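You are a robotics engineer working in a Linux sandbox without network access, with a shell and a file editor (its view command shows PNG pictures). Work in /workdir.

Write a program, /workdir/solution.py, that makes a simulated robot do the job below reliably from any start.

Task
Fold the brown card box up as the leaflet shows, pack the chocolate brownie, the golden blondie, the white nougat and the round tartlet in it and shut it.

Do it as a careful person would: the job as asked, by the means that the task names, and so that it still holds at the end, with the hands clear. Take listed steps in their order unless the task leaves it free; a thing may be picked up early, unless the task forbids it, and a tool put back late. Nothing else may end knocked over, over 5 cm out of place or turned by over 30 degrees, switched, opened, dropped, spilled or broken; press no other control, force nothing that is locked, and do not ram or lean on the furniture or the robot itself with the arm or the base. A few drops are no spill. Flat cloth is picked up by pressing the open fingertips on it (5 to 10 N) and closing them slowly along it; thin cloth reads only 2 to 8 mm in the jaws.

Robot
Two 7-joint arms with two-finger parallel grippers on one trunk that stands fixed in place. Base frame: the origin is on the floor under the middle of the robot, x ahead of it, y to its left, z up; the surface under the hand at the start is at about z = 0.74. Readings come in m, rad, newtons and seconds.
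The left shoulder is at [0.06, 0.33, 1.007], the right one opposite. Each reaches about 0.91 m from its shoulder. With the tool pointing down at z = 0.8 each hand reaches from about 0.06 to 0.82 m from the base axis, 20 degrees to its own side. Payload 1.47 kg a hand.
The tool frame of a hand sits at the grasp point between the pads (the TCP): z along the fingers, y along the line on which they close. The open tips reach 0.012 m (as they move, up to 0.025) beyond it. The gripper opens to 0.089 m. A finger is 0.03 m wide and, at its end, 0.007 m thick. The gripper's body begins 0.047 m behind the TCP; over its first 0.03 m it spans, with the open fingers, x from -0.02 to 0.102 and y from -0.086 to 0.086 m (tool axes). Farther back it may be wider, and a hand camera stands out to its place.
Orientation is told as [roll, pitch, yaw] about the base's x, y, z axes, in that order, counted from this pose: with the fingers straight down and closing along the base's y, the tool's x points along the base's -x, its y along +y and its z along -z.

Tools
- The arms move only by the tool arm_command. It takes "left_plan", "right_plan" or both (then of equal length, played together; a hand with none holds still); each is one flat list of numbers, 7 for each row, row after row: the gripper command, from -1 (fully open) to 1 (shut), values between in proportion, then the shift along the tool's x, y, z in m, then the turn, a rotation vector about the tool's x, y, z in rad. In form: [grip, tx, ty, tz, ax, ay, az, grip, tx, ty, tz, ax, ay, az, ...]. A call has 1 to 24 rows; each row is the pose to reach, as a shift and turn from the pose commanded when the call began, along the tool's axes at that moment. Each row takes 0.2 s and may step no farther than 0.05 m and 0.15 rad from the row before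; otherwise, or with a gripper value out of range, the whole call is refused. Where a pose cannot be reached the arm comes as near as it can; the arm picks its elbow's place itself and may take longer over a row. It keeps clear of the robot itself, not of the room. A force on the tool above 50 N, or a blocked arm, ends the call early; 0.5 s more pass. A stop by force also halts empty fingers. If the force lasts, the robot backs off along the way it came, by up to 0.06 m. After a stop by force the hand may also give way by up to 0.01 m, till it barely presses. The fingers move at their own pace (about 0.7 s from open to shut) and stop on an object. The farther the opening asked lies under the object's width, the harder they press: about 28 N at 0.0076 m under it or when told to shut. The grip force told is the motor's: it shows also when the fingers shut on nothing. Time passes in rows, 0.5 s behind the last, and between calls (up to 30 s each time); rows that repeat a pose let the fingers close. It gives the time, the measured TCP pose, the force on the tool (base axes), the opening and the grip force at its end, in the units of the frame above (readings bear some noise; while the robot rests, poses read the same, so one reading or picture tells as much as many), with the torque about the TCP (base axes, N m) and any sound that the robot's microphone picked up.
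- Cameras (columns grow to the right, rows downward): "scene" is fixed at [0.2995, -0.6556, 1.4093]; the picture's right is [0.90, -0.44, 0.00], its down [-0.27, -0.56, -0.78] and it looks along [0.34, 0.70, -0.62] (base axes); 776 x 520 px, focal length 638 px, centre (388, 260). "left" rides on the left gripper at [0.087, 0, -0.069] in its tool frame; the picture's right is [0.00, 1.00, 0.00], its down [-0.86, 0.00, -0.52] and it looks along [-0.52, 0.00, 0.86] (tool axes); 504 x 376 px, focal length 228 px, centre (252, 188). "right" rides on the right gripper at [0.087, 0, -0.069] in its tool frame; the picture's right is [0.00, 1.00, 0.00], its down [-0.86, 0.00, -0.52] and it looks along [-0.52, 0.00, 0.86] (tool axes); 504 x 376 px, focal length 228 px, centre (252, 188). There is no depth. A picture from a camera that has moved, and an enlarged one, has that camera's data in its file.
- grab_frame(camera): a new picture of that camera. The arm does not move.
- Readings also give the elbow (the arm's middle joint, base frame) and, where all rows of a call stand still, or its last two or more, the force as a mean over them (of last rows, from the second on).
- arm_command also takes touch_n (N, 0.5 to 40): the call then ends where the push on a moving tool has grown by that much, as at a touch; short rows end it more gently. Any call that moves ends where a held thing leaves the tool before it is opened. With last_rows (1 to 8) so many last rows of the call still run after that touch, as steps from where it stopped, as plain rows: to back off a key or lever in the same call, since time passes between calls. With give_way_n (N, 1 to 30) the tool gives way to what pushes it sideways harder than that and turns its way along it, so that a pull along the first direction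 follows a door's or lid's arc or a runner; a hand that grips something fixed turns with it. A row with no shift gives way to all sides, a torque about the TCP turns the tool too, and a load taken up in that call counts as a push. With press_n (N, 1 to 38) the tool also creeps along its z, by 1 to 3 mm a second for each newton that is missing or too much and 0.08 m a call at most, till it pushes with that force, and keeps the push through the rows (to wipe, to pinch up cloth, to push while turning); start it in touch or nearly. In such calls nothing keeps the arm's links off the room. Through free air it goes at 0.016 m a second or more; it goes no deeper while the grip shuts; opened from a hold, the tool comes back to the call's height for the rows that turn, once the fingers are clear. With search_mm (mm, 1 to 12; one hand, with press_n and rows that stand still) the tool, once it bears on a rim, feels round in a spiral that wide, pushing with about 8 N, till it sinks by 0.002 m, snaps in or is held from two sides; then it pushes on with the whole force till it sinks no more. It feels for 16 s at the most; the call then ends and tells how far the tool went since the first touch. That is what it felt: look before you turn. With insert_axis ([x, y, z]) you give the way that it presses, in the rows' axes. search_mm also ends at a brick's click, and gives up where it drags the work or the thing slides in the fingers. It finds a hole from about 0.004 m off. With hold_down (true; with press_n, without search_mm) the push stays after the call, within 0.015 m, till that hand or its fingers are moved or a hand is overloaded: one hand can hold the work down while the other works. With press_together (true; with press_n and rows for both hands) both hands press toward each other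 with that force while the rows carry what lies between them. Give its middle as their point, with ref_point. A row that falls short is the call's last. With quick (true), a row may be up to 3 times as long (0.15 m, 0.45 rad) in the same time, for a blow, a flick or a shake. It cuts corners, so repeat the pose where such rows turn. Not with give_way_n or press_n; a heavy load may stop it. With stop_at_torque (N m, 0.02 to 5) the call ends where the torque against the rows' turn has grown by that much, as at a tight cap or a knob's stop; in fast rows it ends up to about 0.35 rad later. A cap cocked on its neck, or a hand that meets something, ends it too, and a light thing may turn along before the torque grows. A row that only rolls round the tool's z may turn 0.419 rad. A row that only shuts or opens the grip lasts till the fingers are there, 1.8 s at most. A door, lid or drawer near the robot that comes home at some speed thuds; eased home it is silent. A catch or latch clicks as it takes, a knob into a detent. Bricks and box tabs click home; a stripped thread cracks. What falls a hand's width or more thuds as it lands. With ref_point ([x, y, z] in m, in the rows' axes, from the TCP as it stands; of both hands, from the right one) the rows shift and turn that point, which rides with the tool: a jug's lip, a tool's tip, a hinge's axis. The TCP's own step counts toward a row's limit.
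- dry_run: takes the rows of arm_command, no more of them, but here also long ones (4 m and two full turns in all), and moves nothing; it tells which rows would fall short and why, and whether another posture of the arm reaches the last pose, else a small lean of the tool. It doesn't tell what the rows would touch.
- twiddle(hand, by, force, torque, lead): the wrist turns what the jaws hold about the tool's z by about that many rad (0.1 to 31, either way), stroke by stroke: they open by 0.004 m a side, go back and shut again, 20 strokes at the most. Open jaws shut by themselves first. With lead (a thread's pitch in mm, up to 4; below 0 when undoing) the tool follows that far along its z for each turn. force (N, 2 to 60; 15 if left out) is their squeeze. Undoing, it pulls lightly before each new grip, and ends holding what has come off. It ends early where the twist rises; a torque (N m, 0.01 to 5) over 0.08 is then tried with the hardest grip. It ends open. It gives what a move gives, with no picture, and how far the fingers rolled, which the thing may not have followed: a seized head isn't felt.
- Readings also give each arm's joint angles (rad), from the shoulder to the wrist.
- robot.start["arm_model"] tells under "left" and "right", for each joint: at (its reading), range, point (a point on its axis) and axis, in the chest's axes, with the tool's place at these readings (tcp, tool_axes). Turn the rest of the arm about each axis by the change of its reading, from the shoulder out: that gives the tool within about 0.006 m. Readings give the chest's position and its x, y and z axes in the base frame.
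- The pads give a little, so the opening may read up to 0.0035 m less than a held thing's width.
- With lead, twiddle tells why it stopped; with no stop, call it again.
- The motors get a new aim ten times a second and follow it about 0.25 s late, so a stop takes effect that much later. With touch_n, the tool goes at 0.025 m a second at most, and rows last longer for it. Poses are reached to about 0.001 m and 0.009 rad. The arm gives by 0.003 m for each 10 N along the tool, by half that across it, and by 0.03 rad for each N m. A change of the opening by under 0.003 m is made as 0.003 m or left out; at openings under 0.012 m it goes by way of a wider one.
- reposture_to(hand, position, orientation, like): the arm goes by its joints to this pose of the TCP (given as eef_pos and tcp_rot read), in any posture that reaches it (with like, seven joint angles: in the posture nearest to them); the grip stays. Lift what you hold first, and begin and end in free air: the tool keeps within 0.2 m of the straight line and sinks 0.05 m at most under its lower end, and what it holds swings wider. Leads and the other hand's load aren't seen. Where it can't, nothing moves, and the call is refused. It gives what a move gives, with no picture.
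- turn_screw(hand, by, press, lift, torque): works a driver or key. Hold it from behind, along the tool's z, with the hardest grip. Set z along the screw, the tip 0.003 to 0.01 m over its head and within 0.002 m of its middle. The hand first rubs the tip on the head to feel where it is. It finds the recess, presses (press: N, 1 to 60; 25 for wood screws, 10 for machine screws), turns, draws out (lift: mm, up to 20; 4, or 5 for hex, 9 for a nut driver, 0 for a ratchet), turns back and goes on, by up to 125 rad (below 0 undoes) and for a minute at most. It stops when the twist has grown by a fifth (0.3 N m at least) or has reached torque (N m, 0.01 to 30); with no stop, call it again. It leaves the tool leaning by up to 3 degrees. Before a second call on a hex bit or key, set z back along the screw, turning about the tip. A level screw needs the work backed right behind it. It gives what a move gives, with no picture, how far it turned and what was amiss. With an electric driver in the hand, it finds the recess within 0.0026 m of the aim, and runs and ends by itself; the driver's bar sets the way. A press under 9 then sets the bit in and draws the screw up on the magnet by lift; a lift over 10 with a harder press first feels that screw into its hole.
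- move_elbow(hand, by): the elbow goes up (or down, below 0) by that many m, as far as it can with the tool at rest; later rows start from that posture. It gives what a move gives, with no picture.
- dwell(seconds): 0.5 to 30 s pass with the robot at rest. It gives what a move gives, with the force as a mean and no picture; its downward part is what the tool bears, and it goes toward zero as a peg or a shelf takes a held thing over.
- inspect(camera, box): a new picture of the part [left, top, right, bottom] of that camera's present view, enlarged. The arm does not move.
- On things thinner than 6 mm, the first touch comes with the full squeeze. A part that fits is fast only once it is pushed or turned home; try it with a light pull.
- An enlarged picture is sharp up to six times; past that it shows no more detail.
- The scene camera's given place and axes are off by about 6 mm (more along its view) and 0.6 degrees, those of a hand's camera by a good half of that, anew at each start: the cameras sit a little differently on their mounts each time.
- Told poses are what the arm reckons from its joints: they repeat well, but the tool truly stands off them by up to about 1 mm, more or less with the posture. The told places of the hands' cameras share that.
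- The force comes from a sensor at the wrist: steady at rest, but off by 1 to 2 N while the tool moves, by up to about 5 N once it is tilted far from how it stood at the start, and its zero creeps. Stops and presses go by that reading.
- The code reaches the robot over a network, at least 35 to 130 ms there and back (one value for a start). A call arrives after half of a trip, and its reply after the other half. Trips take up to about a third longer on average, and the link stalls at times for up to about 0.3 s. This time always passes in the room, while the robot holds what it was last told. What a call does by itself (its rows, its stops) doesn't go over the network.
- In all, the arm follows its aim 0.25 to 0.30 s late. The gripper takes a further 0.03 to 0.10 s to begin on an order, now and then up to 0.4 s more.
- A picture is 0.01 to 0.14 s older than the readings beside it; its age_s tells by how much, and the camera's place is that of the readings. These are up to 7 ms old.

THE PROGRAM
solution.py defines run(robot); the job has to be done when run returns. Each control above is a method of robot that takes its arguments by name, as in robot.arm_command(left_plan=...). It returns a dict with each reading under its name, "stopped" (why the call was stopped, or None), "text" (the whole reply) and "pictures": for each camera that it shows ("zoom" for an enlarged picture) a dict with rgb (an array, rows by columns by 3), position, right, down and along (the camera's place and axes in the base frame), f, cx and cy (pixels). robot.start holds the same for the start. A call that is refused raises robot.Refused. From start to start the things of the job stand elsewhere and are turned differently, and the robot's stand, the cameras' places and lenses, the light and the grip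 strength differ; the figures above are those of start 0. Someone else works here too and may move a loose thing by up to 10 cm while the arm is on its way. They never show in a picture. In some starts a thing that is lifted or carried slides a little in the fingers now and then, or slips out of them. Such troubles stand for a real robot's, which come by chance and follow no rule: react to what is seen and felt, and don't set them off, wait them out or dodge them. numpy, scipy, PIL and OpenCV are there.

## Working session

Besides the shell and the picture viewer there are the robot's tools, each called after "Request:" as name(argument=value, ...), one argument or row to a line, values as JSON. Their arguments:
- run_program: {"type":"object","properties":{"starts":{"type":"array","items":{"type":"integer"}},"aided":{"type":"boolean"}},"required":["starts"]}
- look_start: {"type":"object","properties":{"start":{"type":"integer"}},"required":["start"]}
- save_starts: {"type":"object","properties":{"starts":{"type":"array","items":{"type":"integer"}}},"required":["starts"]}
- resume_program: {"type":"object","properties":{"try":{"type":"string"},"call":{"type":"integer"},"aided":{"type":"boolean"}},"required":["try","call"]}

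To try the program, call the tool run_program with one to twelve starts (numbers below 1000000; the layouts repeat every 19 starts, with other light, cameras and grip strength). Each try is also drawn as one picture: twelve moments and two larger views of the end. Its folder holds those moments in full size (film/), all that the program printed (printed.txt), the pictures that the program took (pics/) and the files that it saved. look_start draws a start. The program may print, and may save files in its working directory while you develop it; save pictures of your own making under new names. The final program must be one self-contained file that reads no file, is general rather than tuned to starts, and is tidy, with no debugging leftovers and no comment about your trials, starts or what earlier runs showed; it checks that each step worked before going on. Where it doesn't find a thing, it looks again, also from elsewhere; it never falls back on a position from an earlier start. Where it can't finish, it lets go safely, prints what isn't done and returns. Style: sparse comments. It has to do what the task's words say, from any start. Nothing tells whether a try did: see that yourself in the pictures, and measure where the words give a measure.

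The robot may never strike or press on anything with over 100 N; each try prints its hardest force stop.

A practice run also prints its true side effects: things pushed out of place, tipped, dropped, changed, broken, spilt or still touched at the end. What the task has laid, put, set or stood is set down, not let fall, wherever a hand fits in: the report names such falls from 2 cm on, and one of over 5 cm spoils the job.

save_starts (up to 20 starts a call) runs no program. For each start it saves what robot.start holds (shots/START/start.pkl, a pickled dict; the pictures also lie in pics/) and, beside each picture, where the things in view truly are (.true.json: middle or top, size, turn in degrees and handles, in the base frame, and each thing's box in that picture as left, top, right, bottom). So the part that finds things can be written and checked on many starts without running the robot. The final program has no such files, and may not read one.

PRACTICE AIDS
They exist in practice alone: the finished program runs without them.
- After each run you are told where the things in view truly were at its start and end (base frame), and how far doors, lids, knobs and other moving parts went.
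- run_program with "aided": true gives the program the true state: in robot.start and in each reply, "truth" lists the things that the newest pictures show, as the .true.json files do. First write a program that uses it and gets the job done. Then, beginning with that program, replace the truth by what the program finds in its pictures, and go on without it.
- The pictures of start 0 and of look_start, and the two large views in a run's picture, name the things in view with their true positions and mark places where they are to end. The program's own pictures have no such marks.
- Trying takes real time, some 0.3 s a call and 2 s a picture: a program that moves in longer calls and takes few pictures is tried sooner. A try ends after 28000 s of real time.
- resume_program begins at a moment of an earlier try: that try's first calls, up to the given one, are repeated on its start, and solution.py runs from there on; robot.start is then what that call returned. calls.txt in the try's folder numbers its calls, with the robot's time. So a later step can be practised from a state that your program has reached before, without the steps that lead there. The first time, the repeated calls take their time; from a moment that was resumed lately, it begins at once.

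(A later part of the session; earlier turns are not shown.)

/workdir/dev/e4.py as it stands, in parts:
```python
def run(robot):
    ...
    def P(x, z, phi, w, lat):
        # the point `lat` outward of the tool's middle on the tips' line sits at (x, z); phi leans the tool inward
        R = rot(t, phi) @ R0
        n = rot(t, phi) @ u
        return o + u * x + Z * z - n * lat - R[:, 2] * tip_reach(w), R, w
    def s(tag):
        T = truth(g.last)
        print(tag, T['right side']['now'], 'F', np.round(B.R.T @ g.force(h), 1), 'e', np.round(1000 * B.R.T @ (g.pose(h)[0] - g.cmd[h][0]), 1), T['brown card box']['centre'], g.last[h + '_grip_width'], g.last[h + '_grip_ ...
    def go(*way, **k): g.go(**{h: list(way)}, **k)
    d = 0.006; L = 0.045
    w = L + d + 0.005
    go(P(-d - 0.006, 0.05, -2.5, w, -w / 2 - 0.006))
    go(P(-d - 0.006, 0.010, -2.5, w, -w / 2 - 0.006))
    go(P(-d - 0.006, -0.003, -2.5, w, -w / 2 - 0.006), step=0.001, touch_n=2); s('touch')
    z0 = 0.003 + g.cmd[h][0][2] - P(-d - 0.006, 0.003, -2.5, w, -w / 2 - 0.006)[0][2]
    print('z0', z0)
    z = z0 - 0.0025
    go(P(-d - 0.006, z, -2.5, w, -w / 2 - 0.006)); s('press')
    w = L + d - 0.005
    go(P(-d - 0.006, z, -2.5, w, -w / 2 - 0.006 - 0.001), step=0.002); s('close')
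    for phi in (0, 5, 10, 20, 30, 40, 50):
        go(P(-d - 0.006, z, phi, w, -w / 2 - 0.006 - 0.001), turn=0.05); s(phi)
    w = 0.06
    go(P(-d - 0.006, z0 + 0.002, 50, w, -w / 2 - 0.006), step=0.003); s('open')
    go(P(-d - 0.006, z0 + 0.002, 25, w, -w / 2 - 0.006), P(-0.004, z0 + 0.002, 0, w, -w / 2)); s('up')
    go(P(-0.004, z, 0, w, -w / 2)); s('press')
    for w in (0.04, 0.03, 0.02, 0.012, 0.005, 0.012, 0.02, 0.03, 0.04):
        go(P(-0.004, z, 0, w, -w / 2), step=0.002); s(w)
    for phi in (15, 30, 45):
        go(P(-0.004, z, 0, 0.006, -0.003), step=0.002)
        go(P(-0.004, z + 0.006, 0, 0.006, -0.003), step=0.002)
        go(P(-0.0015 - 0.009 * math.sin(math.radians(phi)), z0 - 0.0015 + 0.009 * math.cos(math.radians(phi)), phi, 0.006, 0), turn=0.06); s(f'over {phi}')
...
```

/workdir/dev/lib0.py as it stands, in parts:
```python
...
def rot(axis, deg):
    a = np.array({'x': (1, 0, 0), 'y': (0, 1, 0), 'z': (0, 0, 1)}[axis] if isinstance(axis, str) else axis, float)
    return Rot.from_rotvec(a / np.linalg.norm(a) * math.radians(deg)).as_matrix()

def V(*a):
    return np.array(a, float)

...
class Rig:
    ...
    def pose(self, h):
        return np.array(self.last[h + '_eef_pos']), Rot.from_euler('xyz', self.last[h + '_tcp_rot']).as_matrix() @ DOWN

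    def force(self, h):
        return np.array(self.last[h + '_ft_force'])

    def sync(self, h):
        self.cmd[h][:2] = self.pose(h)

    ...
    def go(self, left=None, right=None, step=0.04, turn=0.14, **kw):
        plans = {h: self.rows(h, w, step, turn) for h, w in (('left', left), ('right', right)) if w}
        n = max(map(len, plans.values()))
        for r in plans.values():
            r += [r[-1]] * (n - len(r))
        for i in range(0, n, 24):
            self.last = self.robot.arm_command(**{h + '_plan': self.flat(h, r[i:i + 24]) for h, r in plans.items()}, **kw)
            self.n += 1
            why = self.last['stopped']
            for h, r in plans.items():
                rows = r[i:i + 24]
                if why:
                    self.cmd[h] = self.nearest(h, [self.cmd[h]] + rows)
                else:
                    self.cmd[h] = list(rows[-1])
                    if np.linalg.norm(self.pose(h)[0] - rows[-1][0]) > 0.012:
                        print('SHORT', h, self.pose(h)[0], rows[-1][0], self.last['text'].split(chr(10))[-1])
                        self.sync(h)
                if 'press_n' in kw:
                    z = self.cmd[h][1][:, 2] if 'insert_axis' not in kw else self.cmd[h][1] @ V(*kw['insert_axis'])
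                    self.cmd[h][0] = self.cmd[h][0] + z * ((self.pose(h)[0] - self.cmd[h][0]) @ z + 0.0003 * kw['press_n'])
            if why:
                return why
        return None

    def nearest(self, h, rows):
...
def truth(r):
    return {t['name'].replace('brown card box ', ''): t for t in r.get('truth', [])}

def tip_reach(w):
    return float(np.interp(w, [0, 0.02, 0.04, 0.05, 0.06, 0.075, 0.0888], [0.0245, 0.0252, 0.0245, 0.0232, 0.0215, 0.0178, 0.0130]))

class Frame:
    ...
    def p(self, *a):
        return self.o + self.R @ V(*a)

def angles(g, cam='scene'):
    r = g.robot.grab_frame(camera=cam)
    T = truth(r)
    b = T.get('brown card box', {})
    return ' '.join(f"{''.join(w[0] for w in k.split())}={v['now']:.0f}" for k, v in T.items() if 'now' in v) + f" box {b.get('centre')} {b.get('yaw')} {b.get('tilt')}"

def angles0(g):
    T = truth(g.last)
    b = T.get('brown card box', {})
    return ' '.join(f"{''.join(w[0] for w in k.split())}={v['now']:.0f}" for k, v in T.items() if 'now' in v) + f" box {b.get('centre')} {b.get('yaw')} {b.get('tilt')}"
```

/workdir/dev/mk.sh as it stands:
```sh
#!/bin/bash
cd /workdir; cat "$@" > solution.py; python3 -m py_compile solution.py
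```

Request:
run_program(
  starts=[2],
  aided=true,
)

```text
start 2: the program ran to its end; ended at 100 s after 49 calls; force stops 0; side effects: none; picture: runs/008_start2/film.png
truly, at the start (base frame, m): brown card box middle [0.539, -0.055, 0.741], turned -86.0 degrees; chocolate brownie middle [0.549, 0.183, 0.76], turned 7.0 degrees; brown card box inside top [0.541, -0.055, 0.743], turned -86.0 degrees; golden blondie middle [0.639, 0.188, 0.76], turned -3.0 degrees; white nougat middle [0.544, 0.273, 0.76], turned 0.0 degrees; round tartlet middle [0.633, 0.278, 0.76], turned 3.0 degrees; brown card box inner wall middle [0.389, -0.064, 0.741], turned to -0.0 degrees (shut 90.0, open 0.0); brown card box wall top middle [0.414, -0.063, 0.741], turned to -0.0 degrees (shut 90.0, open 0.0); brown card box front wall middle [0.44, -0.061, 0.741], turned to -0.0 degrees (shut 90.0, open 0.0); brown card box right front ear middle [0.445, -0.17, 0.741], turned to -0.0 degrees (shut 90.0, open 0.0); brown card box left front ear middle [0.431, 0.048, 0.741], turned to -0.0 degrees (shut 90.0, open 0.0); square board middle [0.591, 0.231, 0.745], turned 3.0 degrees; brown card box right side middle [0.546, -0.164, 0.741], turned to 0.0 degrees (shut 90.0, open 0.0); brown card box left side middle [0.533, 0.054, 0.741], turned to 0.0 degrees (shut 90.0, open 0.0); brown card box back wall middle [0.638, -0.049, 0.741], turned to -0.0 degrees (shut 90.0, open 0.0); brown card box right back ear middle [0.645, -0.158, 0.741], turned to 0.0 degrees (shut 90.0, open 0.0)
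truly, at the end (base frame, m): brown card box middle [0.547, -0.004, 0.742], turned -90.0 degrees; chocolate brownie middle [0.549, 0.185, 0.76], turned 7.0 degrees; brown card box inside top [0.548, -0.004, 0.743], turned -90.0 degrees; golden blondie middle [0.638, 0.189, 0.76], turned -3.0 degrees; white nougat middle [0.544, 0.275, 0.76], turned 0.0 degrees; round tartlet middle [0.634, 0.279, 0.76], turned 3.0 degrees; brown card box right side middle [0.547, -0.113, 0.742], turned to -0.0 degrees (shut 90.0, open 0.0); brown card box right back ear middle [0.646, -0.112, 0.742], turned to 0.0 degrees (shut 90.0, open 0.0); brown card box right front ear middle [0.446, -0.113, 0.742], turned to 0.0 degrees (shut 90.0, open 0.0); brown card box front wall middle [0.448, -0.004, 0.742], turned to 0.0 degrees (shut 90.0, open 0.0); brown card box back wall middle [0.646, -0.003, 0.742], turned to -0.0 degrees (shut 90.0, open 0.0); brown card box wall top middle [0.422, -0.004, 0.742], turned to -0.0 degrees (shut 90.0, open 0.0); brown card box right lid wing middle [0.744, -0.102, 0.742], turned to 0.0 degrees (shut 90.0, open 0.0); brown card box inner wall middle [0.396, -0.005, 0.742], turned to -0.0 degrees (shut 90.0, open 0.0); brown card box lid middle [0.74, -0.003, 0.742], turned to 0.0 degrees (shut 90.0, open 0.0); brown card box left side middle [0.546, 0.105, 0.742], turned to 0.2 degrees (shut 90.0, open 0.0)
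truly, parts that move: brown card box inner wall turns from 90 (shut) to 0 (open) degrees: -0 at the start, -0 to -0 on the way, -0 at the end; brown card box wall top turns from 90 (shut) to 0 (open) degrees: -0 at the start, -0 to -0 on the way, -0 at the end; brown card box front wall turns from 90 (shut) to 0 (open) degrees: -0 at the start, -0 to -0 on the way, 0 at the end; brown card box right front ear turns from 90 (shut) to 0 (open) degrees: -0 at the start, -0 to -0 on the way, 0 at the end; brown card box left front ear turns from 90 (shut) to 0 (open) degrees: -0 at the start, -0 to -0 on the way, -0 at the end; brown card box right side turns from 90 (shut) to 0 (open) degrees: 0 at the start, 0 to 1.4 on the way, -0 at the end; brown card box left side turns from 90 (shut) to 0 (open) degrees: 0 at the start, 0 to 0.2 on the way, 0.2 at the end; brown card box back wall turns from 90 (shut) to 0 (open) degrees: -0 at the start, -0 to -0 on the way, -0 at the end
 the held thing left the tool; the commanded pose is now the measured one
10 1.4 F [-0.6 -0.3  0.6] e [-0.8  0.7  2. ] [0.539, -0.051, 0.741] 0.0456 0.2 
20 1.4 F [-0.3  0.1  0.4] e [-0.2  0.9  1.9] [0.54, -0.052, 0.741] 0.0456 0.1 
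30 1.4 F [-0.3  0.  -0.5] e [0.  0.4 1.8] [0.54, -0.051, 0.742] 0.0456 0.0 
40 1.4 F [-0.6 -0.2 -0.4] e [0.2 0.9 2. ] [0.54, -0.051, 0.742] 0.0456 0.0 
50 1.4 F [-1.7  0.4  2.4] e [-1.3  0.9  2.3] [0.54, -0.051, 0.741] 0.0456 0.1 
open 1.4 F [-0.8 -0.4 -1. ] e [-0.8  0.5  1.4] [0.54, -0.05, 0.742] 0.0605 0.0 
up 1.4 F [-0.3  0.4 -0.2] e [-0.3  0.8  1.3] [0.54, -0.05, 0.742] 0.0605 0.0 
press 1.4 F [ 0.3 -0.1  1.3] e [-0.8  0.8  2.1] [0.54, -0.05, 0.741] 0.0605 0.5 
0.04 -0.0 F [ 0.8 -0.2  3.1] e [1.4 1.4 2.3] [0.54, -0.05, 0.742] 0.0401 0.8 
0.03 -0.0 F [ 1.8 -1.4  5.2] e [1.5 1.  2.7] [0.541, -0.043, 0.742] 0.0299 0.9 
0.02 -0.0 F [1.1 0.  2.9] e [0.2 0.8 2.8] [0.542, -0.037, 0.742] 0.0204 0.6 
0.012 -0.0 F [ 1.4 -0.1  4.9] e [0.7 1.5 3.1] [0.542, -0.033, 0.741] 0.0116 0.7 
0.005 -0.0 F [-0.9  0.3  3.4] e [-1.2  0.9  2.7] [0.542, -0.03, 0.741] 0.0031 1.1 
0.012 -0.0 F [-2.4 -0.   4.5] e [-2.8  0.8  2.9] [0.542, -0.033, 0.742] 0.0119 0.1 
0.02 -0.0 F [-1.9 -0.1  2.7] e [-1.8  0.5  2.6] [0.542, -0.038, 0.742] 0.0201 0.0 
0.03 -0.0 F [-1.7  0.3  3.1] e [-1.2  0.7  2.6] [0.542, -0.042, 0.742] 0.0299 0.1 
0.04 -0.0 F [-1.7 -0.6  3.2] e [-0.8  0.8  2.2] [0.542, -0.046, 0.741] 0.0405 0.2 
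over 15 -0.0 F [-0.5  0.  -0.4] e [0.7 1.1 2.1] [0.544, -0.028, 0.742] 0.0051 0.1 
rel -0.0 F [-0.5  0.  -0.4] e [-0.4  1.   2.2] [0.544, -0.028, 0.742] 0.0394 0.0 
free -0.0 F [-0.6  0.1 -0.2] e [ 0.4 -0.6  1.1] [0.544, -0.028, 0.742] 0.0496 0.1 
wait -0.0 F [-0.4  0.1 -0.2] e [0.2 0.9 2. ] [0.544, -0.028, 0.742] 0.0496 0.1 
over 30 -0.0 F [-0.7 -0.3 -0.4] e [0.1 1.1 1.2] [0.544, -0.025, 0.742] 0.0068 0.0 
rel 0.0 F [0.6 0.3 2.5] e [-0.9  1.2  2.8] [0.545, -0.013, 0.741] 0.0408 0.0 
free 0.0 F [-0.4 -0.1 -0.3] e [0.2 0.6 2. ] [0.545, -0.013, 0.742] 0.05 0.0 
wait 0.0 F [-0.5  0.  -0.6] e [0.2 0.5 1.6] [0.545, -0.013, 0.742] 0.05 0.1 
over 45 -0.0 F [-0.7 -0.9  0.3] e [-0.3  0.8  1.9] [0.545, -0.014, 0.742] 0.0065 0.1 
rel -0.0 F [ 5.8 -2.9 14.1] e [3.5 3.8 9. ] [0.547, -0.004, 0.741] 0.0391 0.0 
free -0.0 F [-1.  -0.4 -0.5] e [ 0.5 -0.5  1.7] [0.547, -0.004, 0.742] 0.0503 0.0 
wait -0.0 F [-0.9  0.1 -0.6] e [ 0.3 -0.   1.9] [0.547, -0.004, 0.742] 0.0503 0.1 
rs=-0 rbe=0 rfe=0 fw=0 bw=-0 wt=-0 rlw=0 iw=-0 l=0 ls=0 box [0.547, -0.004, 0.742] -90.0 0
```

```bash
cd /workdir; head -22 $(ls -d runs/* | tail -1)/printed.txt | cut -c1-200
```

```text
touch 0.0 F [ 0.2 -0.2  0.5] e [-0.3  0.1  0. ] [0.539, -0.055, 0.741] 0.0564 0.0 stopped in row 11 (right hand): the force on the tool changed by as much as was asked; the commanded pose now lies on 
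z0 0.0026241696157358607
press 0.0 F [-0.6 -1.4  4.2] e [-0.3  0.5  2.3] [0.54, -0.055, 0.741] 0.0564 0.3 
close 0.0 F [ 1.6 -0.3  4.2] e [1.5 1.  2.1] [0.54, -0.053, 0.741] 0.0469 2.7 
0 1.4 F [0.  0.1 3.6] e [-0.   0.5  2.4] [0.539, -0.052, 0.741] 0.0459 1.0 
5 1.4 F [0.2 0.2 1.3] e [0.3 0.5 2.1] [0.539, -0.052, 0.741] 0.0456 0.1 stopped in row 2 (right hand): the held thing left the tool; the commanded pose is now the measured one
10 1.4 F [-0.6 -0.3  0.6] e [-0.8  0.7  2. ] [0.539, -0.051, 0.741] 0.0456 0.2 
20 1.4 F [-0.3  0.1  0.4] e [-0.2  0.9  1.9] [0.54, -0.052, 0.741] 0.0456 0.1 
30 1.4 F [-0.3  0.  -0.5] e [0.  0.4 1.8] [0.54, -0.051, 0.742] 0.0456 0.0 
40 1.4 F [-0.6 -0.2 -0.4] e [0.2 0.9 2. ] [0.54, -0.051, 0.742] 0.0456 0.0 
50 1.4 F [-1.7  0.4  2.4] e [-1.3  0.9  2.3] [0.54, -0.051, 0.741] 0.0456 0.1 
open 1.4 F [-0.8 -0.4 -1. ] e [-0.8  0.5  1.4] [0.54, -0.05, 0.742] 0.0605 0.0 
up 1.4 F [-0.3  0.4 -0.2] e [-0.3  0.8  1.3] [0.54, -0.05, 0.742] 0.0605 0.0 
press 1.4 F [ 0.3 -0.1  1.3] e [-0.8  0.8  2.1] [0.54, -0.05, 0.741] 0.0605 0.5 
0.04 -0.0 F [ 0.8 -0.2  3.1] e [1.4 1.4 2.3] [0.54, -0.05, 0.742] 0.0401 0.8 
0.03 -0.0 F [ 1.8 -1.4  5.2] e [1.5 1.  2.7] [0.541, -0.043, 0.742] 0.0299 0.9 
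0.02 -0.0 F [1.1 0.  2.9] e [0.2 0.8 2.8] [0.542, -0.037, 0.742] 0.0204 0.6 
0.012 -0.0 F [ 1.4 -0.1  4.9] e [0.7 1.5 3.1] [0.542, -0.033, 0.741] 0.0116 0.7 
0.005 -0.0 F [-0.9  0.3  3.4] e [-1.2  0.9  2.7] [0.542, -0.03, 0.741] 0.0031 1.1 
0.012 -0.0 F [-2.4 -0.   4.5] e [-2.8  0.8  2.9] [0.542, -0.033, 0.742] 0.0119 0.1 
0.02 -0.0 F [-1.9 -0.1  2.7] e [-1.8  0.5  2.6] [0.542, -0.038, 0.742] 0.0201 0.0 
0.03 -0.0 F [-1.7  0.3  3.1] e [-1.2  0.7  2.6] [0.542, -0.042, 0.742] 0.0299 0.1 
```

```bash
cd /workdir; pip list 2>/dev/null | tr -s ' ' | tr '\n' ';'; python3 - <<'E'
s=open('dev/lib0.py').read()
s=s.replace("""                if why:
                    self.cmd[h] = self.nearest""","""                if why and 'measured one' in why:
                    self.cmd[h][2] = self.nearest(h, [self.cmd[h]] + rows)[2]
                    self.sync(h)
                elif why:
                    self.cmd[h] = self.nearest""")
open('dev/lib0.py','w').write(s)
s=open('dev/e4.py').read()
a=s.index("    d = 0.006"); b=s.index("    w = 0.06\n")
s=s[:a]+"""    d = 0.010; L = 0.045
    w = L + d + 0.005
    go(P(-d - 0.006, 0.05, -2.5, w, -w / 2 - 0.006))
    go(P(-d - 0.006, 0.010, -2.5, w, -w / 2 - 0.006))
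    go(P(-d - 0.006, -0.003, -2.5, w, -w / 2 - 0.006), step=0.001, touch_n=2); s('touch')
    z0 = 0.003 + g.cmd[h][0][2] - P(-d - 0.006, 0.003, -2.5, w, -w / 2 - 0.006)[0][2]
    print('z0', z0)
    z = z0 - 0.008
    go(P(-d - 0.006, z, -2.5, w, -w / 2 - 0.006), step=0.003); s('press')
    w = L + d - 0.004
    go(P(-d - 0.006, z, -2.5, w, -w / 2 - 0.006), step=0.002); s('close')
    for phi in (5, 10, 20, 30, 40, 50):
        if phi in (10, 20): w -= 0.003
        go(P(-d - 0.006 + (L + d - 0.004 - w), z, phi, w, -w / 2 - 0.006), turn=0.05); s(phi)
    print(angles(g))
    if truth(g.last)['right side']['now'] < 20: return
    z = z0 - 0.004
"""+s[b:]
open('dev/e4.py','w').write(s)
E
dev/mk.sh dev/lib0.py dev/e4.py
```

```text
(no output)
```

Request:
run_program(
  starts=[2],
  aided=true,
)

```text
start 2: the program ran to its end; ended at 16 s after 12 calls; force stops 0; side effects: bake box is still touched; picture: runs/009_start2/film.png
truly, at the start (base frame, m): brown card box middle [0.539, -0.055, 0.741], turned -86.0 degrees; chocolate brownie middle [0.549, 0.183, 0.76], turned 7.0 degrees; brown card box inside top [0.541, -0.055, 0.743], turned -86.0 degrees; golden blondie middle [0.639, 0.188, 0.76], turned -3.0 degrees; white nougat middle [0.544, 0.273, 0.76], turned 0.0 degrees; round tartlet middle [0.633, 0.278, 0.76], turned 3.0 degrees; brown card box inner wall middle [0.389, -0.064, 0.741], turned to -0.0 degrees (shut 90.0, open 0.0); brown card box wall top middle [0.414, -0.063, 0.741], turned to -0.0 degrees (shut 90.0, open 0.0); brown card box front wall middle [0.44, -0.061, 0.741], turned to -0.0 degrees (shut 90.0, open 0.0); brown card box right front ear middle [0.445, -0.17, 0.741], turned to -0.0 degrees (shut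 90.0, open 0.0); brown card box left front ear middle [0.431, 0.048, 0.741], turned to -0.0 degrees (shut 90.0, open 0.0); square board middle [0.591, 0.231, 0.745], turned 3.0 degrees; brown card box right side middle [0.546, -0.164, 0.741], turned to 0.0 degrees (shut 90.0, open 0.0); brown card box left side middle [0.533, 0.054, 0.741], turned to 0.0 degrees (shut 90.0, open 0.0); brown card box back wall middle [0.638, -0.049, 0.741], turned to -0.0 degrees (shut 90.0, open 0.0); brown card box right back ear middle [0.645, -0.158, 0.741], turned to 0.0 degrees (shut 90.0, open 0.0)
truly, at the end (base frame, m): brown card box middle [0.539, -0.061, 0.741], turned -86.0 degrees; chocolate brownie middle [0.549, 0.183, 0.76], turned 7.0 degrees; brown card box inside top [0.541, -0.06, 0.743], turned -86.0 degrees; golden blondie middle [0.639, 0.188, 0.76], turned -3.0 degrees; white nougat middle [0.544, 0.273, 0.76], turned 0.0 degrees; round tartlet middle [0.633, 0.278, 0.76], turned 3.0 degrees; brown card box right side middle [0.547, -0.169, 0.742], turned to 0.0 degrees (shut 90.0, open 0.0); brown card box right back ear middle [0.645, -0.162, 0.742], turned to 0.0 degrees (shut 90.0, open 0.0); brown card box right front ear middle [0.445, -0.176, 0.742], turned to 0.0 degrees (shut 90.0, open 0.0); brown card box back wall middle [0.638, -0.054, 0.741], turned to 0.0 degrees (shut 90.0, open 0.0); brown card box front wall middle [0.44, -0.067, 0.742], turned to 0.0 degrees (shut 90.0, open 0.0); brown card box wall top middle [0.414, -0.069, 0.742], turned to -0.0 degrees (shut 90.0, open 0.0); brown card box inner wall middle [0.389, -0.071, 0.742], turned to -0.0 degrees (shut 90.0, open 0.0); brown card box left side middle [0.532, 0.048, 0.742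], turned to 0.0 degrees (shut 90.0, open 0.0); brown card box right lid wing middle [0.742, -0.146, 0.742], turned to 0.0 degrees (shut 90.0, open 0.0); brown card box left back ear middle [0.63, 0.055, 0.742], turned to 0.0 degrees (shut 90.0, open 0.0)
truly, parts that move: brown card box inner wall turns from 90 (shut) to 0 (open) degrees: -0 at the start, -0 to -0 on the way, -0 at the end; brown card box wall top turns from 90 (shut) to 0 (open) degrees: -0 at the start, -0 to -0 on the way, -0 at the end; brown card box front wall turns from 90 (shut) to 0 (open) degrees: -0 at the start, -0 to -0 on the way, 0 at the end; brown card box right front ear turns from 90 (shut) to 0 (open) degrees: -0 at the start, -0 to -0 on the way, 0 at the end; brown card box left front ear turns from 90 (shut) to 0 (open) degrees: -0 at the start, -0 to -0 on the way, -0 at the end; brown card box right side turns from 90 (shut) to 0 (open) degrees: 0 at the start, 0 to 7.7 on the way, 0 at the end; brown card box left side turns from 90 (shut) to 0 (open) degrees: 0 at the start, 0 to 0 on the way, 0 at the end; brown card box back wall turns from 90 (shut) to 0 (open) degrees: -0 at the start, -0 to -0 on the way, 0 at the end
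touch 0.0 F [-0.1 -0.1  0.4] e [-0.3 -0.1  0. ] [0.539, -0.055, 0.741] 0.0605 0.1 stopped in row 9 (right hand): the force on the tool changed by as much as was asked; the commanded pose now lies on the row's line, as far along as the tool got
z0 0.0027907611811421873
press 0.0 F [ 0.8 -6.6 14.3] e [-0.4  0.1  7.1] [0.54, -0.055, 0.741] 0.0619 4.4 
close 0.0 F [ 3.2 -2.4 13.7] e [1.5 1.8 7.3] [0.541, -0.054, 0.741] 0.053 6.4 
5 7.7 F [ 2.1 -0.7 10.2] e [0.9 2.2 6.4] [0.541, -0.053, 0.741] 0.053 6.3 
10 0.0 F [ 0.3 -0.3  2.1] e [0. 0. 0.] [0.541, -0.053, 0.741] 0.0473 0.0 stopped in row 2 (right hand): the held thing left the tool; the commanded pose is now the measured one
20 0.0 F [-2.8  0.5  5. ] e [-3.6  1.6  2.7] [0.54, -0.058, 0.742] 0.0456 0.9 
30 0.0 F [-0.6  0.   2.9] e [-0.9  0.3  0.7] [0.54, -0.061, 0.741] 0.0452 0.1 
40 0.0 F [-0.3 -0.7  2.7] e [-0.7 -0.1  0.3] [0.539, -0.06, 0.741] 0.0452 0.1 
50 0.0 F [-0.4 -1.5  2.2] e [-0.5 -0.1 -0.2] [0.539, -0.061, 0.741] 0.0452 0.1 
rs=0 rbe=0 rfe=0 bw=0 fw=0 wt=-0 iw=-0 ls=0 rlw=0 lbe=0 box [0.539, -0.061, 0.741] -86.0 0
```

```bash
cd /workdir; head -18 $(ls -d runs/* | tail -1)/printed.txt | cut -c1-200
```

```text
touch 0.0 F [-0.1 -0.1  0.4] e [-0.3 -0.1  0. ] [0.539, -0.055, 0.741] 0.0605 0.1 stopped in row 9 (right hand): the force on the tool changed by as much as was asked; the commanded pose now lies on t
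z0 0.0027907611811421873
press 0.0 F [ 0.8 -6.6 14.3] e [-0.4  0.1  7.1] [0.54, -0.055, 0.741] 0.0619 4.4 
close 0.0 F [ 3.2 -2.4 13.7] e [1.5 1.8 7.3] [0.541, -0.054, 0.741] 0.053 6.4 
5 7.7 F [ 2.1 -0.7 10.2] e [0.9 2.2 6.4] [0.541, -0.053, 0.741] 0.053 6.3 
10 0.0 F [ 0.3 -0.3  2.1] e [0. 0. 0.] [0.541, -0.053, 0.741] 0.0473 0.0 stopped in row 2 (right hand): the held thing left the tool; the commanded pose is now the measured one
20 0.0 F [-2.8  0.5  5. ] e [-3.6  1.6  2.7] [0.54, -0.058, 0.742] 0.0456 0.9 
30 0.0 F [-0.6  0.   2.9] e [-0.9  0.3  0.7] [0.54, -0.061, 0.741] 0.0452 0.1 
40 0.0 F [-0.3 -0.7  2.7] e [-0.7 -0.1  0.3] [0.539, -0.06, 0.741] 0.0452 0.1 
50 0.0 F [-0.4 -1.5  2.2] e [-0.5 -0.1 -0.2] [0.539, -0.061, 0.741] 0.0452 0.1 
rs=0 rbe=0 rfe=0 bw=0 fw=0 wt=-0 iw=-0 ls=0 rlw=0 lbe=0 box [0.539, -0.061, 0.741] -86.0 0
```

```bash
cd /workdir; cat > dev/e5.py <<'E'

Z = V(0, 0, 1)
class Crease:
    def __init__(self, g, h, o, u, name, flip=1):
        self.g, self.h, self.o, self.u, self.name = g, h, o, u, name
        self.t = np.cross(u, Z)
        y = -u * flip
        self.R0 = np.stack([np.cross(y, -Z), y, -Z], 1)
    def P(self, x, z, phi, w, lat):
        R = rot(self.t, phi) @ self.R0
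        n = rot(self.t, phi) @ self.u
        return self.o + self.u * x + Z * z - n * lat - R[:, 2] * tip_reach(w), R, w
    def go(self, *way, **k):
        return self.g.go(**{self.h: list(way)}, **k)
    def s(self, tag):
        g, h = self.g, self.h
        T = truth(g.last); M = np.stack([self.u, self.t, Z])
        print(tag, T.get(self.name, {}).get('now'), 'F', np.round(M @ g.force(h), 1), 'e', np.round(1000 * M @ (g.pose(h)[0] - g.cmd[h][0]), 1), T['brown card box']['centre'], g.last[h + '_grip_width'], g.last[h + '_grip_force'], (g.last['stopped'] or '')[:55])

def run(robot):
    g = Rig(robot)
    for h, sg, name in (('right', 1, 'right side'), ('left', -1, 'left side')):
        B = Frame(truth(robot.grab_frame(camera='scene'))['brown card box'])
        C = Crease(g, h, B.p(sg * 0.0865, 0, 0), sg * B.R[:, 0], name, sg)
        P, go, s = C.P, C.go, C.s
        d = 0.010; L = 0.045
        w = L + d + 0.005
        x = -d - 0.006
        go(P(x, 0.05, -2.5, w, -w / 2 - 0.006))
        robot.grab_frame(camera=h)
        go(P(x, 0.010, -2.5, w, -w / 2 - 0.006))
        go(P(x, -0.003, -2.5, w, -w / 2 - 0.006), step=0.001, touch_n=2); s('touch')
        z0 = 0.003 + g.cmd[h][0][2] - P(x, 0.003, -2.5, w, -w / 2 - 0.006)[0][2]
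        z = z0 - 0.007
        go(P(x, z, -2.5, w, -w / 2 - 0.006), step=0.003); s('press')
        w = L + d - 0.004
        go(P(x, z, -2.5, w, -w / 2 - 0.006), step=0.002); s('close')
        if h == 'left':
            go(P(x, z, 8, w, -w / 2 - 0.006), turn=0.05); s(8)
            w = L + d + 0.005
            go(P(x, z0, 8, w, -w / 2 - 0.006), step=0.002); s('open')
            go(P(x, z, -2.5, w, -w / 2 - 0.006), step=0.003); s('press')
            w = L + d - 0.006
            go(P(x, z, -2.5, w, -w / 2 - 0.006), step=0.002); s('close')
        for phi in (5, 10, 20, 30, 40):
            go(P(x, z, phi, w, -w / 2 - 0.006), turn=0.05); s(phi)
        w = 0.065
        go(P(x, z0 + 0.002, 40, w, -w / 2 - 0.006), step=0.003); s('open')
        go(P(x, z0 + 0.002, 20, w, -w / 2 - 0.006), P(-0.004, z0 + 0.002, 0, w, -w / 2)); s('up')
        if truth(g.last)[name]['now'] > 20:
            z = z0 - 0.004
            go(P(-0.004, z, 0, w, -w / 2)); s('press')
            for w in (0.04, 0.03, 0.02, 0.012, 0.005, 0.012, 0.02, 0.03, 0.04):
                go(P(-0.004, z, 0, w, -w / 2), step=0.002); s(w)
            for phi in (15, 30, 45):
                go(P(-0.004, z, 0, 0.005, -0.0025), step=0.002)
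                go(P(-0.004, z0 + 0.007, 0, 0.005, -0.0025), step=0.002)
                go(P(-0.0015 - 0.009 * math.sin(math.radians(phi)), z0 - 0.0015 + 0.009 * math.cos(math.radians(phi)), phi, 0.005, 0), turn=0.06); s(f'over {phi}')
                go(P(-0.0015 - 0.012 * math.sin(math.radians(phi)), z0 - 0.0015 + 0.012 * math.cos(math.radians(phi)), phi, 0.04, -0.015), step=0.002); s('rel')
                go(P(-0.01, 0.08, phi, 0.05, 0.0)); s('free')
                robot.dwell(seconds=10); go((None, None, None)); s('wait')
                go(P(0, 0.08, 0, 0.06, 0.0), P(0, 0.005, 0, 0.06, 0.0))
        go(P(0, 0.1, 0, 0.06, 0), P(0.15, 0.2, 0, 0.06, 0))
    print(angles(g))
E
dev/mk.sh dev/lib0.py dev/e5.py
```

```text
(no output)
```

Request:
run_program(
  starts=[2],
  aided=true,
)

```text
start 2: the program ran to its end; ended at 47 s after 35 calls; force stops 0; side effects: none; picture: runs/010_start2/film.png
truly, at the start (base frame, m): brown card box middle [0.539, -0.055, 0.741], turned -86.0 degrees; chocolate brownie middle [0.549, 0.183, 0.76], turned 7.0 degrees; brown card box inside top [0.541, -0.055, 0.743], turned -86.0 degrees; golden blondie middle [0.639, 0.188, 0.76], turned -3.0 degrees; white nougat middle [0.544, 0.273, 0.76], turned 0.0 degrees; round tartlet middle [0.633, 0.278, 0.76], turned 3.0 degrees; brown card box inner wall middle [0.389, -0.064, 0.741], turned to -0.0 degrees (shut 90.0, open 0.0); brown card box wall top middle [0.414, -0.063, 0.741], turned to -0.0 degrees (shut 90.0, open 0.0); brown card box front wall middle [0.44, -0.061, 0.741], turned to -0.0 degrees (shut 90.0, open 0.0); brown card box right front ear middle [0.445, -0.17, 0.741], turned to -0.0 degrees (shut 90.0, open 0.0); brown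 card box left front ear middle [0.431, 0.048, 0.741], turned to -0.0 degrees (shut 90.0, open 0.0); square board middle [0.591, 0.231, 0.745], turned 3.0 degrees; brown card box right side middle [0.546, -0.164, 0.741], turned to 0.0 degrees (shut 90.0, open 0.0); brown card box left side middle [0.533, 0.054, 0.741], turned to 0.0 degrees (shut 90.0, open 0.0); brown card box back wall middle [0.638, -0.049, 0.741], turned to -0.0 degrees (shut 90.0, open 0.0); brown card box right back ear middle [0.645, -0.158, 0.741], turned to 0.0 degrees (shut 90.0, open 0.0)
truly, at the end (base frame, m): brown card box middle [0.54, -0.054, 0.742], turned -86.0 degrees; chocolate brownie middle [0.549, 0.183, 0.76], turned 7.0 degrees; brown card box inside top [0.541, -0.054, 0.743], turned -86.0 degrees; golden blondie middle [0.639, 0.188, 0.76], turned -3.0 degrees; round tartlet middle [0.633, 0.278, 0.76], turned 3.0 degrees; square board middle [0.591, 0.231, 0.745], turned 3.0 degrees; brown card box right side middle [0.547, -0.163, 0.742], turned to 0.0 degrees (shut 90.0, open 0.0); brown card box left side middle [0.533, 0.055, 0.742], turned to 0.1 degrees (shut 90.0, open 0.0); brown card box right back ear middle [0.645, -0.157, 0.742], turned to 0.0 degrees (shut 90.0, open 0.0); brown card box right front ear middle [0.445, -0.17, 0.742], turned to 0.0 degrees (shut 90.0, open 0.0); brown card box left back ear middle [0.631, 0.061, 0.742], turned to 0.0 degrees (shut 90.0, open 0.0); brown card box left front ear middle [0.431, 0.048, 0.742], turned to 0.0 degrees (shut 90.0, open 0.0); brown card box right lid wing middle [0.742, -0.14, 0.742], turned to 0.0 degrees (shut 90.0, open 0.0); brown card box left lid wing middle [0.729, 0.057, 0.742], turned to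 0.0 degrees (shut 90.0, open 0.0); brown card box back wall middle [0.639, -0.048, 0.742], turned to -0.0 degrees (shut 90.0, open 0.0); brown card box front wall middle [0.441, -0.061, 0.742], turned to 0.0 degrees (shut 90.0, open 0.0)
truly, parts that move: brown card box inner wall turns from 90 (shut) to 0 (open) degrees: -0 at the start, -0 to -0 on the way, -0 at the end; brown card box wall top turns from 90 (shut) to 0 (open) degrees: -0 at the start, -0 to -0 on the way, -0 at the end; brown card box front wall turns from 90 (shut) to 0 (open) degrees: -0 at the start, -0 to -0 on the way, 0 at the end; brown card box right front ear turns from 90 (shut) to 0 (open) degrees: -0 at the start, -0 to -0 on the way, 0 at the end; brown card box left front ear turns from 90 (shut) to 0 (open) degrees: -0 at the start, -0 to -0 on the way, 0 at the end; brown card box right side turns from 90 (shut) to 0 (open) degrees: 0 at the start, 0 to 7.8 on the way, 0 at the end; brown card box left side turns from 90 (shut) to 0 (open) degrees: 0 at the start, 0 to 7.7 on the way, 0.1 at the end; brown card box back wall turns from 90 (shut) to 0 (open) degrees: -0 at the start, -0 to -0 on the way, -0 at the end
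touch 0.0 F [0.1 0.2 0.5] e [-0.1  0.6  0. ] [0.54, -0.055, 0.742] 0.0605 0.2 stopped in row 9 (right hand): the force on the tool ch
press 0.0 F [ 1.2  6.7 14.2] e [-0.3  0.2  6.3] [0.54, -0.055, 0.741] 0.0619 4.3 
close -0.0 F [ 3.3  3.4 13.2] e [ 1.5 -1.4  6.4] [0.541, -0.054, 0.741] 0.0527 5.5 
5 7.8 F [1.4 1.4 9.2] e [ 0.5 -1.9  5.6] [0.541, -0.053, 0.741] 0.0527 5.2 
10 0.0 F [0.3 0.  1.7] e [0. 0. 0.] [0.541, -0.053, 0.741] 0.0507 0.0 stopped in row 2 (right hand): the held thing left the 
20 0.0 F [-2.3 -0.1  4.7] e [-2.9 -1.6  2.2] [0.541, -0.054, 0.741] 0.0517 0.8 
30 0.0 F [-0.7  1.2  2.1] e [-0.9 -0.3  0. ] [0.54, -0.057, 0.742] 0.0517 0.1 
40 0.0 F [-0.4  0.6  2.2] e [-0.2 -0.3  0.5] [0.54, -0.057, 0.741] 0.0513 0.1 
open 0.0 F [-0.8  0.2 -0.5] e [-0.1 -0.3 -1.4] [0.54, -0.055, 0.742] 0.0653 0.1 
up 0.0 F [-0.5 -0.2 -0.1] e [ 0.2 -0.2 -0.4] [0.54, -0.054, 0.742] 0.0653 0.1 
touch 0.0 F [0.2 0.  0.4] e [-0.3 -0.1  0. ] [0.54, -0.055, 0.741] 0.0598 0.0 stopped in row 8 (left hand): the force on the tool cha
press 0.0 F [ 1.6 -2.9 12.2] e [-0.8 -0.1  6.6] [0.54, -0.055, 0.741] 0.0612 2.7 
close -0.0 F [ 4.1 -1.7 12.2] e [0.8 0.5 6.1] [0.54, -0.055, 0.741] 0.053 6.5 
8 0.0 F [-0.7  1.3  6.5] e [-1.8  0.6  5.4] [0.541, -0.056, 0.741] 0.0517 0.7 
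open 0.0 F [-0.2  0.1  0. ] e [ 0.5 -1.2  0. ] [0.54, -0.055, 0.742] 0.0605 0.1 
press 0.0 F [ 1.5 -1.8 10.3] e [-1.2 -0.1  6.5] [0.54, -0.055, 0.741] 0.0615 2.7 
close 0.1 F [ 4.9 -2.4 11.3] e [1.1 0.7 6.3] [0.541, -0.056, 0.741] 0.052 8.2 
5 7.7 F [ 1.9 -1.1  9.7] e [-0.6  1.1  6. ] [0.542, -0.058, 0.741] 0.0507 4.8 
10 0.1 F [ 1.  -0.   1.4] e [0. 0. 0.] [0.542, -0.059, 0.741] 0.0493 0.1 stopped in row 2 (left hand): the held thing left the t
20 0.1 F [-2.3  0.   4.8] e [-3.6  0.1  2.9] [0.54, -0.057, 0.741] 0.05 0.8 
30 0.1 F [-1.2  0.   2.8] e [ 1.9 -0.3 -0.6] [0.539, -0.053, 0.741] 0.05 0.4 
40 0.1 F [-1.1  0.1  2.8] e [ 8.3 -0.3 -2.7] [0.539, -0.053, 0.741] 0.05 0.2 
SHORT left [0.5331 0.045  0.7793] [0.5339 0.0328 0.7856] chest axes: [[1.0, 0.0, 0.0], [0.0, 1.0, 0.0], [0.0, 0.0, 1.0]]
open 0.1 F [ 0.2 -0.2 -0.3] e [0. 0. 0.] [0.54, -0.054, 0.742] 0.0653 0.1 
up 0.1 F [-0.7 -0.3  0.2] e [-0.8 -0.3  0.6] [0.54, -0.054, 0.742] 0.0653 0.0 
rs=0 ls=0 rbe=0 rfe=0 lbe=0 lfe=0 rlw=0 llw=0 bw=-0 fw=0 box [0.54, -0.054, 0.742] -86.0 0
```

```bash
cd /workdir; cat $(ls -d runs/* | tail -1)/printed.txt | head -c -2000 | cut -c1-200
```

```text
touch 0.0 F [0.1 0.2 0.5] e [-0.1  0.6  0. ] [0.54, -0.055, 0.742] 0.0605 0.2 stopped in row 9 (right hand): the force on the tool ch
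press 0.0 F [ 1.2  6.7 14.2] e [-0.3  0.2  6.3] [0.54, -0.055, 0.741] 0.0619 4.3 
close -0.0 F [ 3.3  3.4 13.2] e [ 1.5 -1.4  6.4] [0.541, -0.054, 0.741] 0.0527 5.5 
5 7.8 F [1.4 1.4 9.2] e
```

```bash
cd /workdir; python3 - <<'E'
s=open('dev/e5.py').read()
a=s.index("def run(robot)")
open('dev/lib1.py','w').write(s[:a])
open('dev/e6.py','w').write("""
def run(robot):
    g = Rig(robot)
    h, sg, name = 'right', 1, 'right side'
    B = Frame(truth(robot.start)['brown card box'])
    C = Crease(g, h, B.p(sg * 0.0865, 0, 0), sg * B.R[:, 0], name, sg)
    P, go, s = C.P, C.go, C.s
    d = 0.010; L = 0.045
    w = L + d + 0.005
    x = -d - 0.006
    go(P(x, 0.05, -2.5, w, -w / 2 - 0.006))
    go(P(x, 0.010, -2.5, w, -w / 2 - 0.006))
    go(P(x, -0.003, -2.5, w, -w / 2 - 0.006), step=0.001, touch_n=2); s('touch')
    z0 = 0.003 + g.cmd[h][0][2] - P(x, 0.003, -2.5, w, -w / 2 - 0.006)[0][2]
    z = z0 - 0.007
    go(P(x, z, -2.5, w, -w / 2 - 0.006), step=0.003); s('press')
    w = L + d - 0.004
    go(P(x, z, -2.5, w, -w / 2 - 0.006), step=0.002); s('close')
    for phi in (-1, 1, 3, 4, 5, 6, 7, 8, 9, 10):
        go(P(x, z, phi, w, -w / 2 - 0.006), turn=0.05); s(phi); print(g.last['right_moment'], g.last['right_tcp_rot'], angles0(g))
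        if phi in (-1, 4, 6, 8): robot.inspect(camera=h, box=[150, 160, 354, 300])
""")
E
dev/mk.sh dev/lib0.py dev/lib1.py dev/e6.py
```

```text
(no output)
```

Request:
run_program(
  starts=[2],
  aided=true,
)

```text
start 2: the program ran to its end; ended at 17 s after 19 calls; force stops 0; side effects: bake box is still touched; picture: runs/011_start2/film.png
truly, at the start (base frame, m): brown card box middle [0.539, -0.055, 0.741], turned -86.0 degrees; chocolate brownie middle [0.549, 0.183, 0.76], turned 7.0 degrees; brown card box inside top [0.541, -0.055, 0.743], turned -86.0 degrees; golden blondie middle [0.639, 0.188, 0.76], turned -3.0 degrees; white nougat middle [0.544, 0.273, 0.76], turned 0.0 degrees; round tartlet middle [0.633, 0.278, 0.76], turned 3.0 degrees; brown card box inner wall middle [0.389, -0.064, 0.741], turned to -0.0 degrees (shut 90.0, open 0.0); brown card box wall top middle [0.414, -0.063, 0.741], turned to -0.0 degrees (shut 90.0, open 0.0); brown card box front wall middle [0.44, -0.061, 0.741], turned to -0.0 degrees (shut 90.0, open 0.0); brown card box right front ear middle [0.445, -0.17, 0.741], turned to -0.0 degrees (shut 90.0, open 0.0); brown card box left front ear middle [0.431, 0.048, 0.741], turned to -0.0 degrees (shut 90.0, open 0.0); square board middle [0.591, 0.231, 0.745], turned 3.0 degrees; brown card box right side middle [0.546, -0.164, 0.741], turned to 0.0 degrees (shut 90.0, open 0.0); brown card box left side middle [0.533, 0.054, 0.741], turned to 0.0 degrees (shut 90.0, open 0.0); brown card box back wall middle [0.638, -0.049, 0.741], turned to -0.0 degrees (shut 90.0, open 0.0); brown card box right back ear middle [0.645, -0.158, 0.741], turned to 0.0 degrees (shut 90.0, open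 0.0)
truly, at the end (base frame, m): brown card box middle [0.541, -0.053, 0.741], turned -86.0 degrees; chocolate brownie middle [0.549, 0.183, 0.76], turned 7.0 degrees; brown card box inside top [0.542, -0.053, 0.743], turned -86.0 degrees; golden blondie middle [0.639, 0.188, 0.76], turned -3.0 degrees; white nougat middle [0.544, 0.273, 0.76], turned 0.0 degrees; round tartlet middle [0.633, 0.278, 0.76], turned 3.0 degrees; brown card box right side middle [0.548, -0.162, 0.742], turned to 0.0 degrees (shut 90.0, open 0.0); brown card box right back ear middle [0.647, -0.155, 0.742], turned to 0.0 degrees (shut 90.0, open 0.0); brown card box right front ear middle [0.447, -0.169, 0.742], turned to 0.0 degrees (shut 90.0, open 0.0); brown card box front wall middle [0.442, -0.06, 0.742], turned to 0.0 degrees (shut 90.0, open 0.0); brown card box back wall middle [0.64, -0.046, 0.741], turned to 0.0 degrees (shut 90.0, open 0.0); brown card box wall top middle [0.416, -0.062, 0.742], turned to -0.0 degrees (shut 90.0, open 0.0); brown card box inner wall middle [0.39, -0.064, 0.742], turned to -0.0 degrees (shut 90.0, open 0.0); brown card box right lid wing middle [0.743, -0.139, 0.742], turned to 0.0 degrees (shut 90.0, open 0.0); brown card box left side middle [0.533, 0.056, 0.742], turned to 0.0 degrees (shut 90.0, open 0.0); brown card box lid middle [0.733, -0.04, 0.742], turned to -0.0 degrees (shut 90.0, open 0.0)
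truly, parts that move: brown card box inner wall turns from 90 (shut) to 0 (open) degrees: -0 at the start, -0 to -0 on the way, -0 at the end; brown card box wall top turns from 90 (shut) to 0 (open) degrees: -0 at the start, -0 to -0 on the way, -0 at the end; brown card box front wall turns from 90 (shut) to 0 (open) degrees: -0 at the start, -0 to -0 on the way, 0 at the end; brown card box right front ear turns from 90 (shut) to 0 (open) degrees: -0 at the start, -0 to -0 on the way, 0 at the end; brown card box left front ear turns from 90 (shut) to 0 (open) degrees: -0 at the start, -0 to -0 on the way, -0 at the end; brown card box right side turns from 90 (shut) to 0 (open) degrees: 0 at the start, 0 to 7.3 on the way, 0 at the end; brown card box left side turns from 90 (shut) to 0 (open) degrees: 0 at the start, 0 to 0 on the way, 0 at the end; brown card box back wall turns from 90 (shut) to 0 (open) degrees: -0 at the start, -0 to -0 on the way, 0 at the end
touch 0.0 F [-0.3 -0.2  0.6] e [-0.9  0.6  0. ] [0.539, -0.055, 0.742] 0.0605 0.4 stopped in row 10 (right hand): the force on the tool c
press 0.0 F [ 0.3  5.3 14.1] e [-0.5  0.4  6.1] [0.54, -0.055, 0.741] 0.0619 3.9 
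close -0.0 F [ 3.5  4.2 13.3] e [ 1.8 -1.2  6.3] [0.54, -0.054, 0.741] 0.053 7.9 
-1 1.3 F [ 2.9  2.6 11.5] e [ 1.7 -1.2  5.8] [0.54, -0.054, 0.741] 0.053 6.4 
[0.2, 0.07, 0.08] [0.024, -0.004, 0.07] rs=1 rbe=0 rfe=0 bw=0 fw=0 wt=-0 iw=-0 rlw=0 ls=0 l=-0 box [0.54, -0.054, 0.741] -86.0 0
1 3.3 F [ 2.5  2.6 10.9] e [ 1.5 -1.6  5.6] [0.541, -0.054, 0.741] 0.0527 6.0 
[0.2, 0.12, 0.07] [-0.007, -0.004, 0.07] rs=3 rbe=0 rfe=0 bw=0 fw=0 wt=-0 iw=-0 rlw=0 ls=0 l=-0 box [0.541, -0.054, 0.741] -86.0 0
3 5.6 F [ 2.3  2.5 11.2] e [ 0.8 -1.9  5.8] [0.541, -0.053, 0.741] 0.0527 5.8 
[0.25, 0.15, 0.06] [-0.044, -0.005, 0.07] rs=6 rbe=0 rfe=0 fw=0 bw=0 wt=-0 iw=-0 rlw=0 ls=0 l=-0 box [0.541, -0.053, 0.741] -86.0 0
4 6.7 F [ 2.4  1.6 10.2] e [ 0.9 -1.8  5.7] [0.541, -0.053, 0.741] 0.0527 5.2 
[0.28, 0.14, 0.09] [-0.061, -0.007, 0.068] rs=7 rbe=0 rfe=0 fw=0 bw=0 wt=-0 iw=-0 rlw=0 ls=0 l=-0 box [0.541, -0.053, 0.741] -86.0 0
5 7.3 F [ 2.   2.2 11.2] e [ 1.  -1.9  5.4] [0.541, -0.053, 0.741] 0.0527 6.4 
[0.31, 0.08, 0.04] [-0.073, -0.002, 0.068] rs=7 rbe=0 rfe=0 bw=0 fw=0 wt=-0 iw=-0 rlw=0 ls=0 l=-0 box [0.541, -0.053, 0.741] -86.0 0
6 -0.0 F [-2.1  0.3  7.4] e [-1.5 -1.8  5.3] [0.541, -0.053, 0.741] 0.0517 1.9 
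[0.18, 0.05, -0.04] [-0.094, -0.005, 0.07] rs=-0 rbe=0 rfe=0 fw=0 bw=0 wt=-0 iw=-0 rlw=0 ls=0 l=-0 box [0.541, -0.053, 0.741] -86.0 0
7 -0.0 F [0.3 0.2 2. ] e [0. 0. 0.] [0.541, -0.053, 0.741] 0.0507 0.0 stopped in row 1 (right hand): the held thing left the 
[-0.05, -0.02, 0.0] [-0.092, -0.005, 0.068] rs=-0 rbe=0 rfe=0 fw=0 bw=0 wt=-0 iw=-0 rlw=0 ls=0 l=-0 box [0.541, -0.053, 0.741] -86.0 0
8 -0.0 F [-2.5  0.6  6.6] e [-4.1 -1.8  3.8] [0.541, -0.053, 0.741] 0.0517 1.6 
[0.17, 0.05, -0.03] [-0.133, -0.011, 0.071] rs=-0 rbe=0 rfe=0 fw=0 bw=0 wt=-0 iw=-0 rlw=0 ls=0 l=-0 box [0.541, -0.053, 0.741] -86.0 0
9 -0.0 F [-2.8 -0.4  7. ] e [-3.6 -2.   3.7] [0.541, -0.053, 0.741] 0.0517 1.9 
[0.18, 0.02, -0.05] [-0.145, -0.005, 0.073] rs=-0 rbe=0 rfe=0 bw=0 fw=0 wt=-0 iw=-0 rlw=0 ls=0 l=-0 box [0.541, -0.053, 0.741] -86.0 0
10 0.0 F [-2.9 -1.1  6.7] e [-3.5 -1.4  3.6] [0.541, -0.053, 0.741] 0.0517 1.9 
[0.14, 0.02, -0.04] [-0.162, -0.009, 0.075] rs=0 rbe=0 rfe=0 fw=0 bw=0 wt=-0 iw=-0 rlw=0 ls=0 l=-0 box [0.541, -0.053, 0.741] -86.0 0
```

```bash
cd /workdir; cat > dev/last.sh <<'E'
#!/bin/bash
ls -d /workdir/runs/* | sort -V | tail -${1:-1} | head -1
E
cat > dev/mont.py <<'E'
import sys,glob,cv2,numpy as np
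fs=sys.argv[3:]; n=int(sys.argv[1]); W=int(sys.argv[2])
ims=[]
for f in fs:
    im=cv2.imread(f); im=cv2.resize(im,(W,W*2//3),interpolation=cv2.INTER_AREA)
    cv2.putText(im,f.split('/')[-1][:-4],(4,14),0,0.5,(0,0,255),1); ims.append(im)
while len(ims)%n: ims.append(np.zeros_like(ims[0]))
cv2.imwrite('/workdir/view/o.png',np.vstack([np.hstack(ims[i:i+n]) for i in range(0,len(ims),n)]))
E
chmod +x dev/last.sh; R=$(dev/last.sh); head -c -1900 $R/printed.txt | cut -c1-200; python3 dev/mont.py 2 600 $R/pics/*zoom.png
```

```text
touch 0.0 F [-0.3 -0.2  0.6] e [-0.9  0.6  0. ] [0.539, -0.055, 0.742] 0.0605 0.4 stopped in row 10 (right hand): the force on the tool c
press 0.0 F [ 0.3  5.3 14.1] e [-0.5  0.4  6.1] [0.54, -0.055, 0.741] 0.0619 3.9 
close -0.0 F [ 3.5  4.2 13.3] e [ 1.8 -1.2  6.3] [0.54, -0.054, 0.741] 0.053 7.9 
-1 1.3 F [ 2.9  2.6 11.5] e [ 1.7 -1.2  5.8] [0.54, -0.054, 0.741] 0.053 6.4 
[0.2, 0.07, 0.08] [0.024, -0.004, 0.07] rs=1 rbe=0 rfe=0 bw=0 fw=0 wt=-0 iw=-0 rlw=0 ls=0 l=-0 box [0.54, -0.054, 0.741] -86.0 0
1 3.3 F [ 2.5  2.6 10.9] e [ 1.5 -1.6  5.6] [0.541, -0.054, 0.74
```

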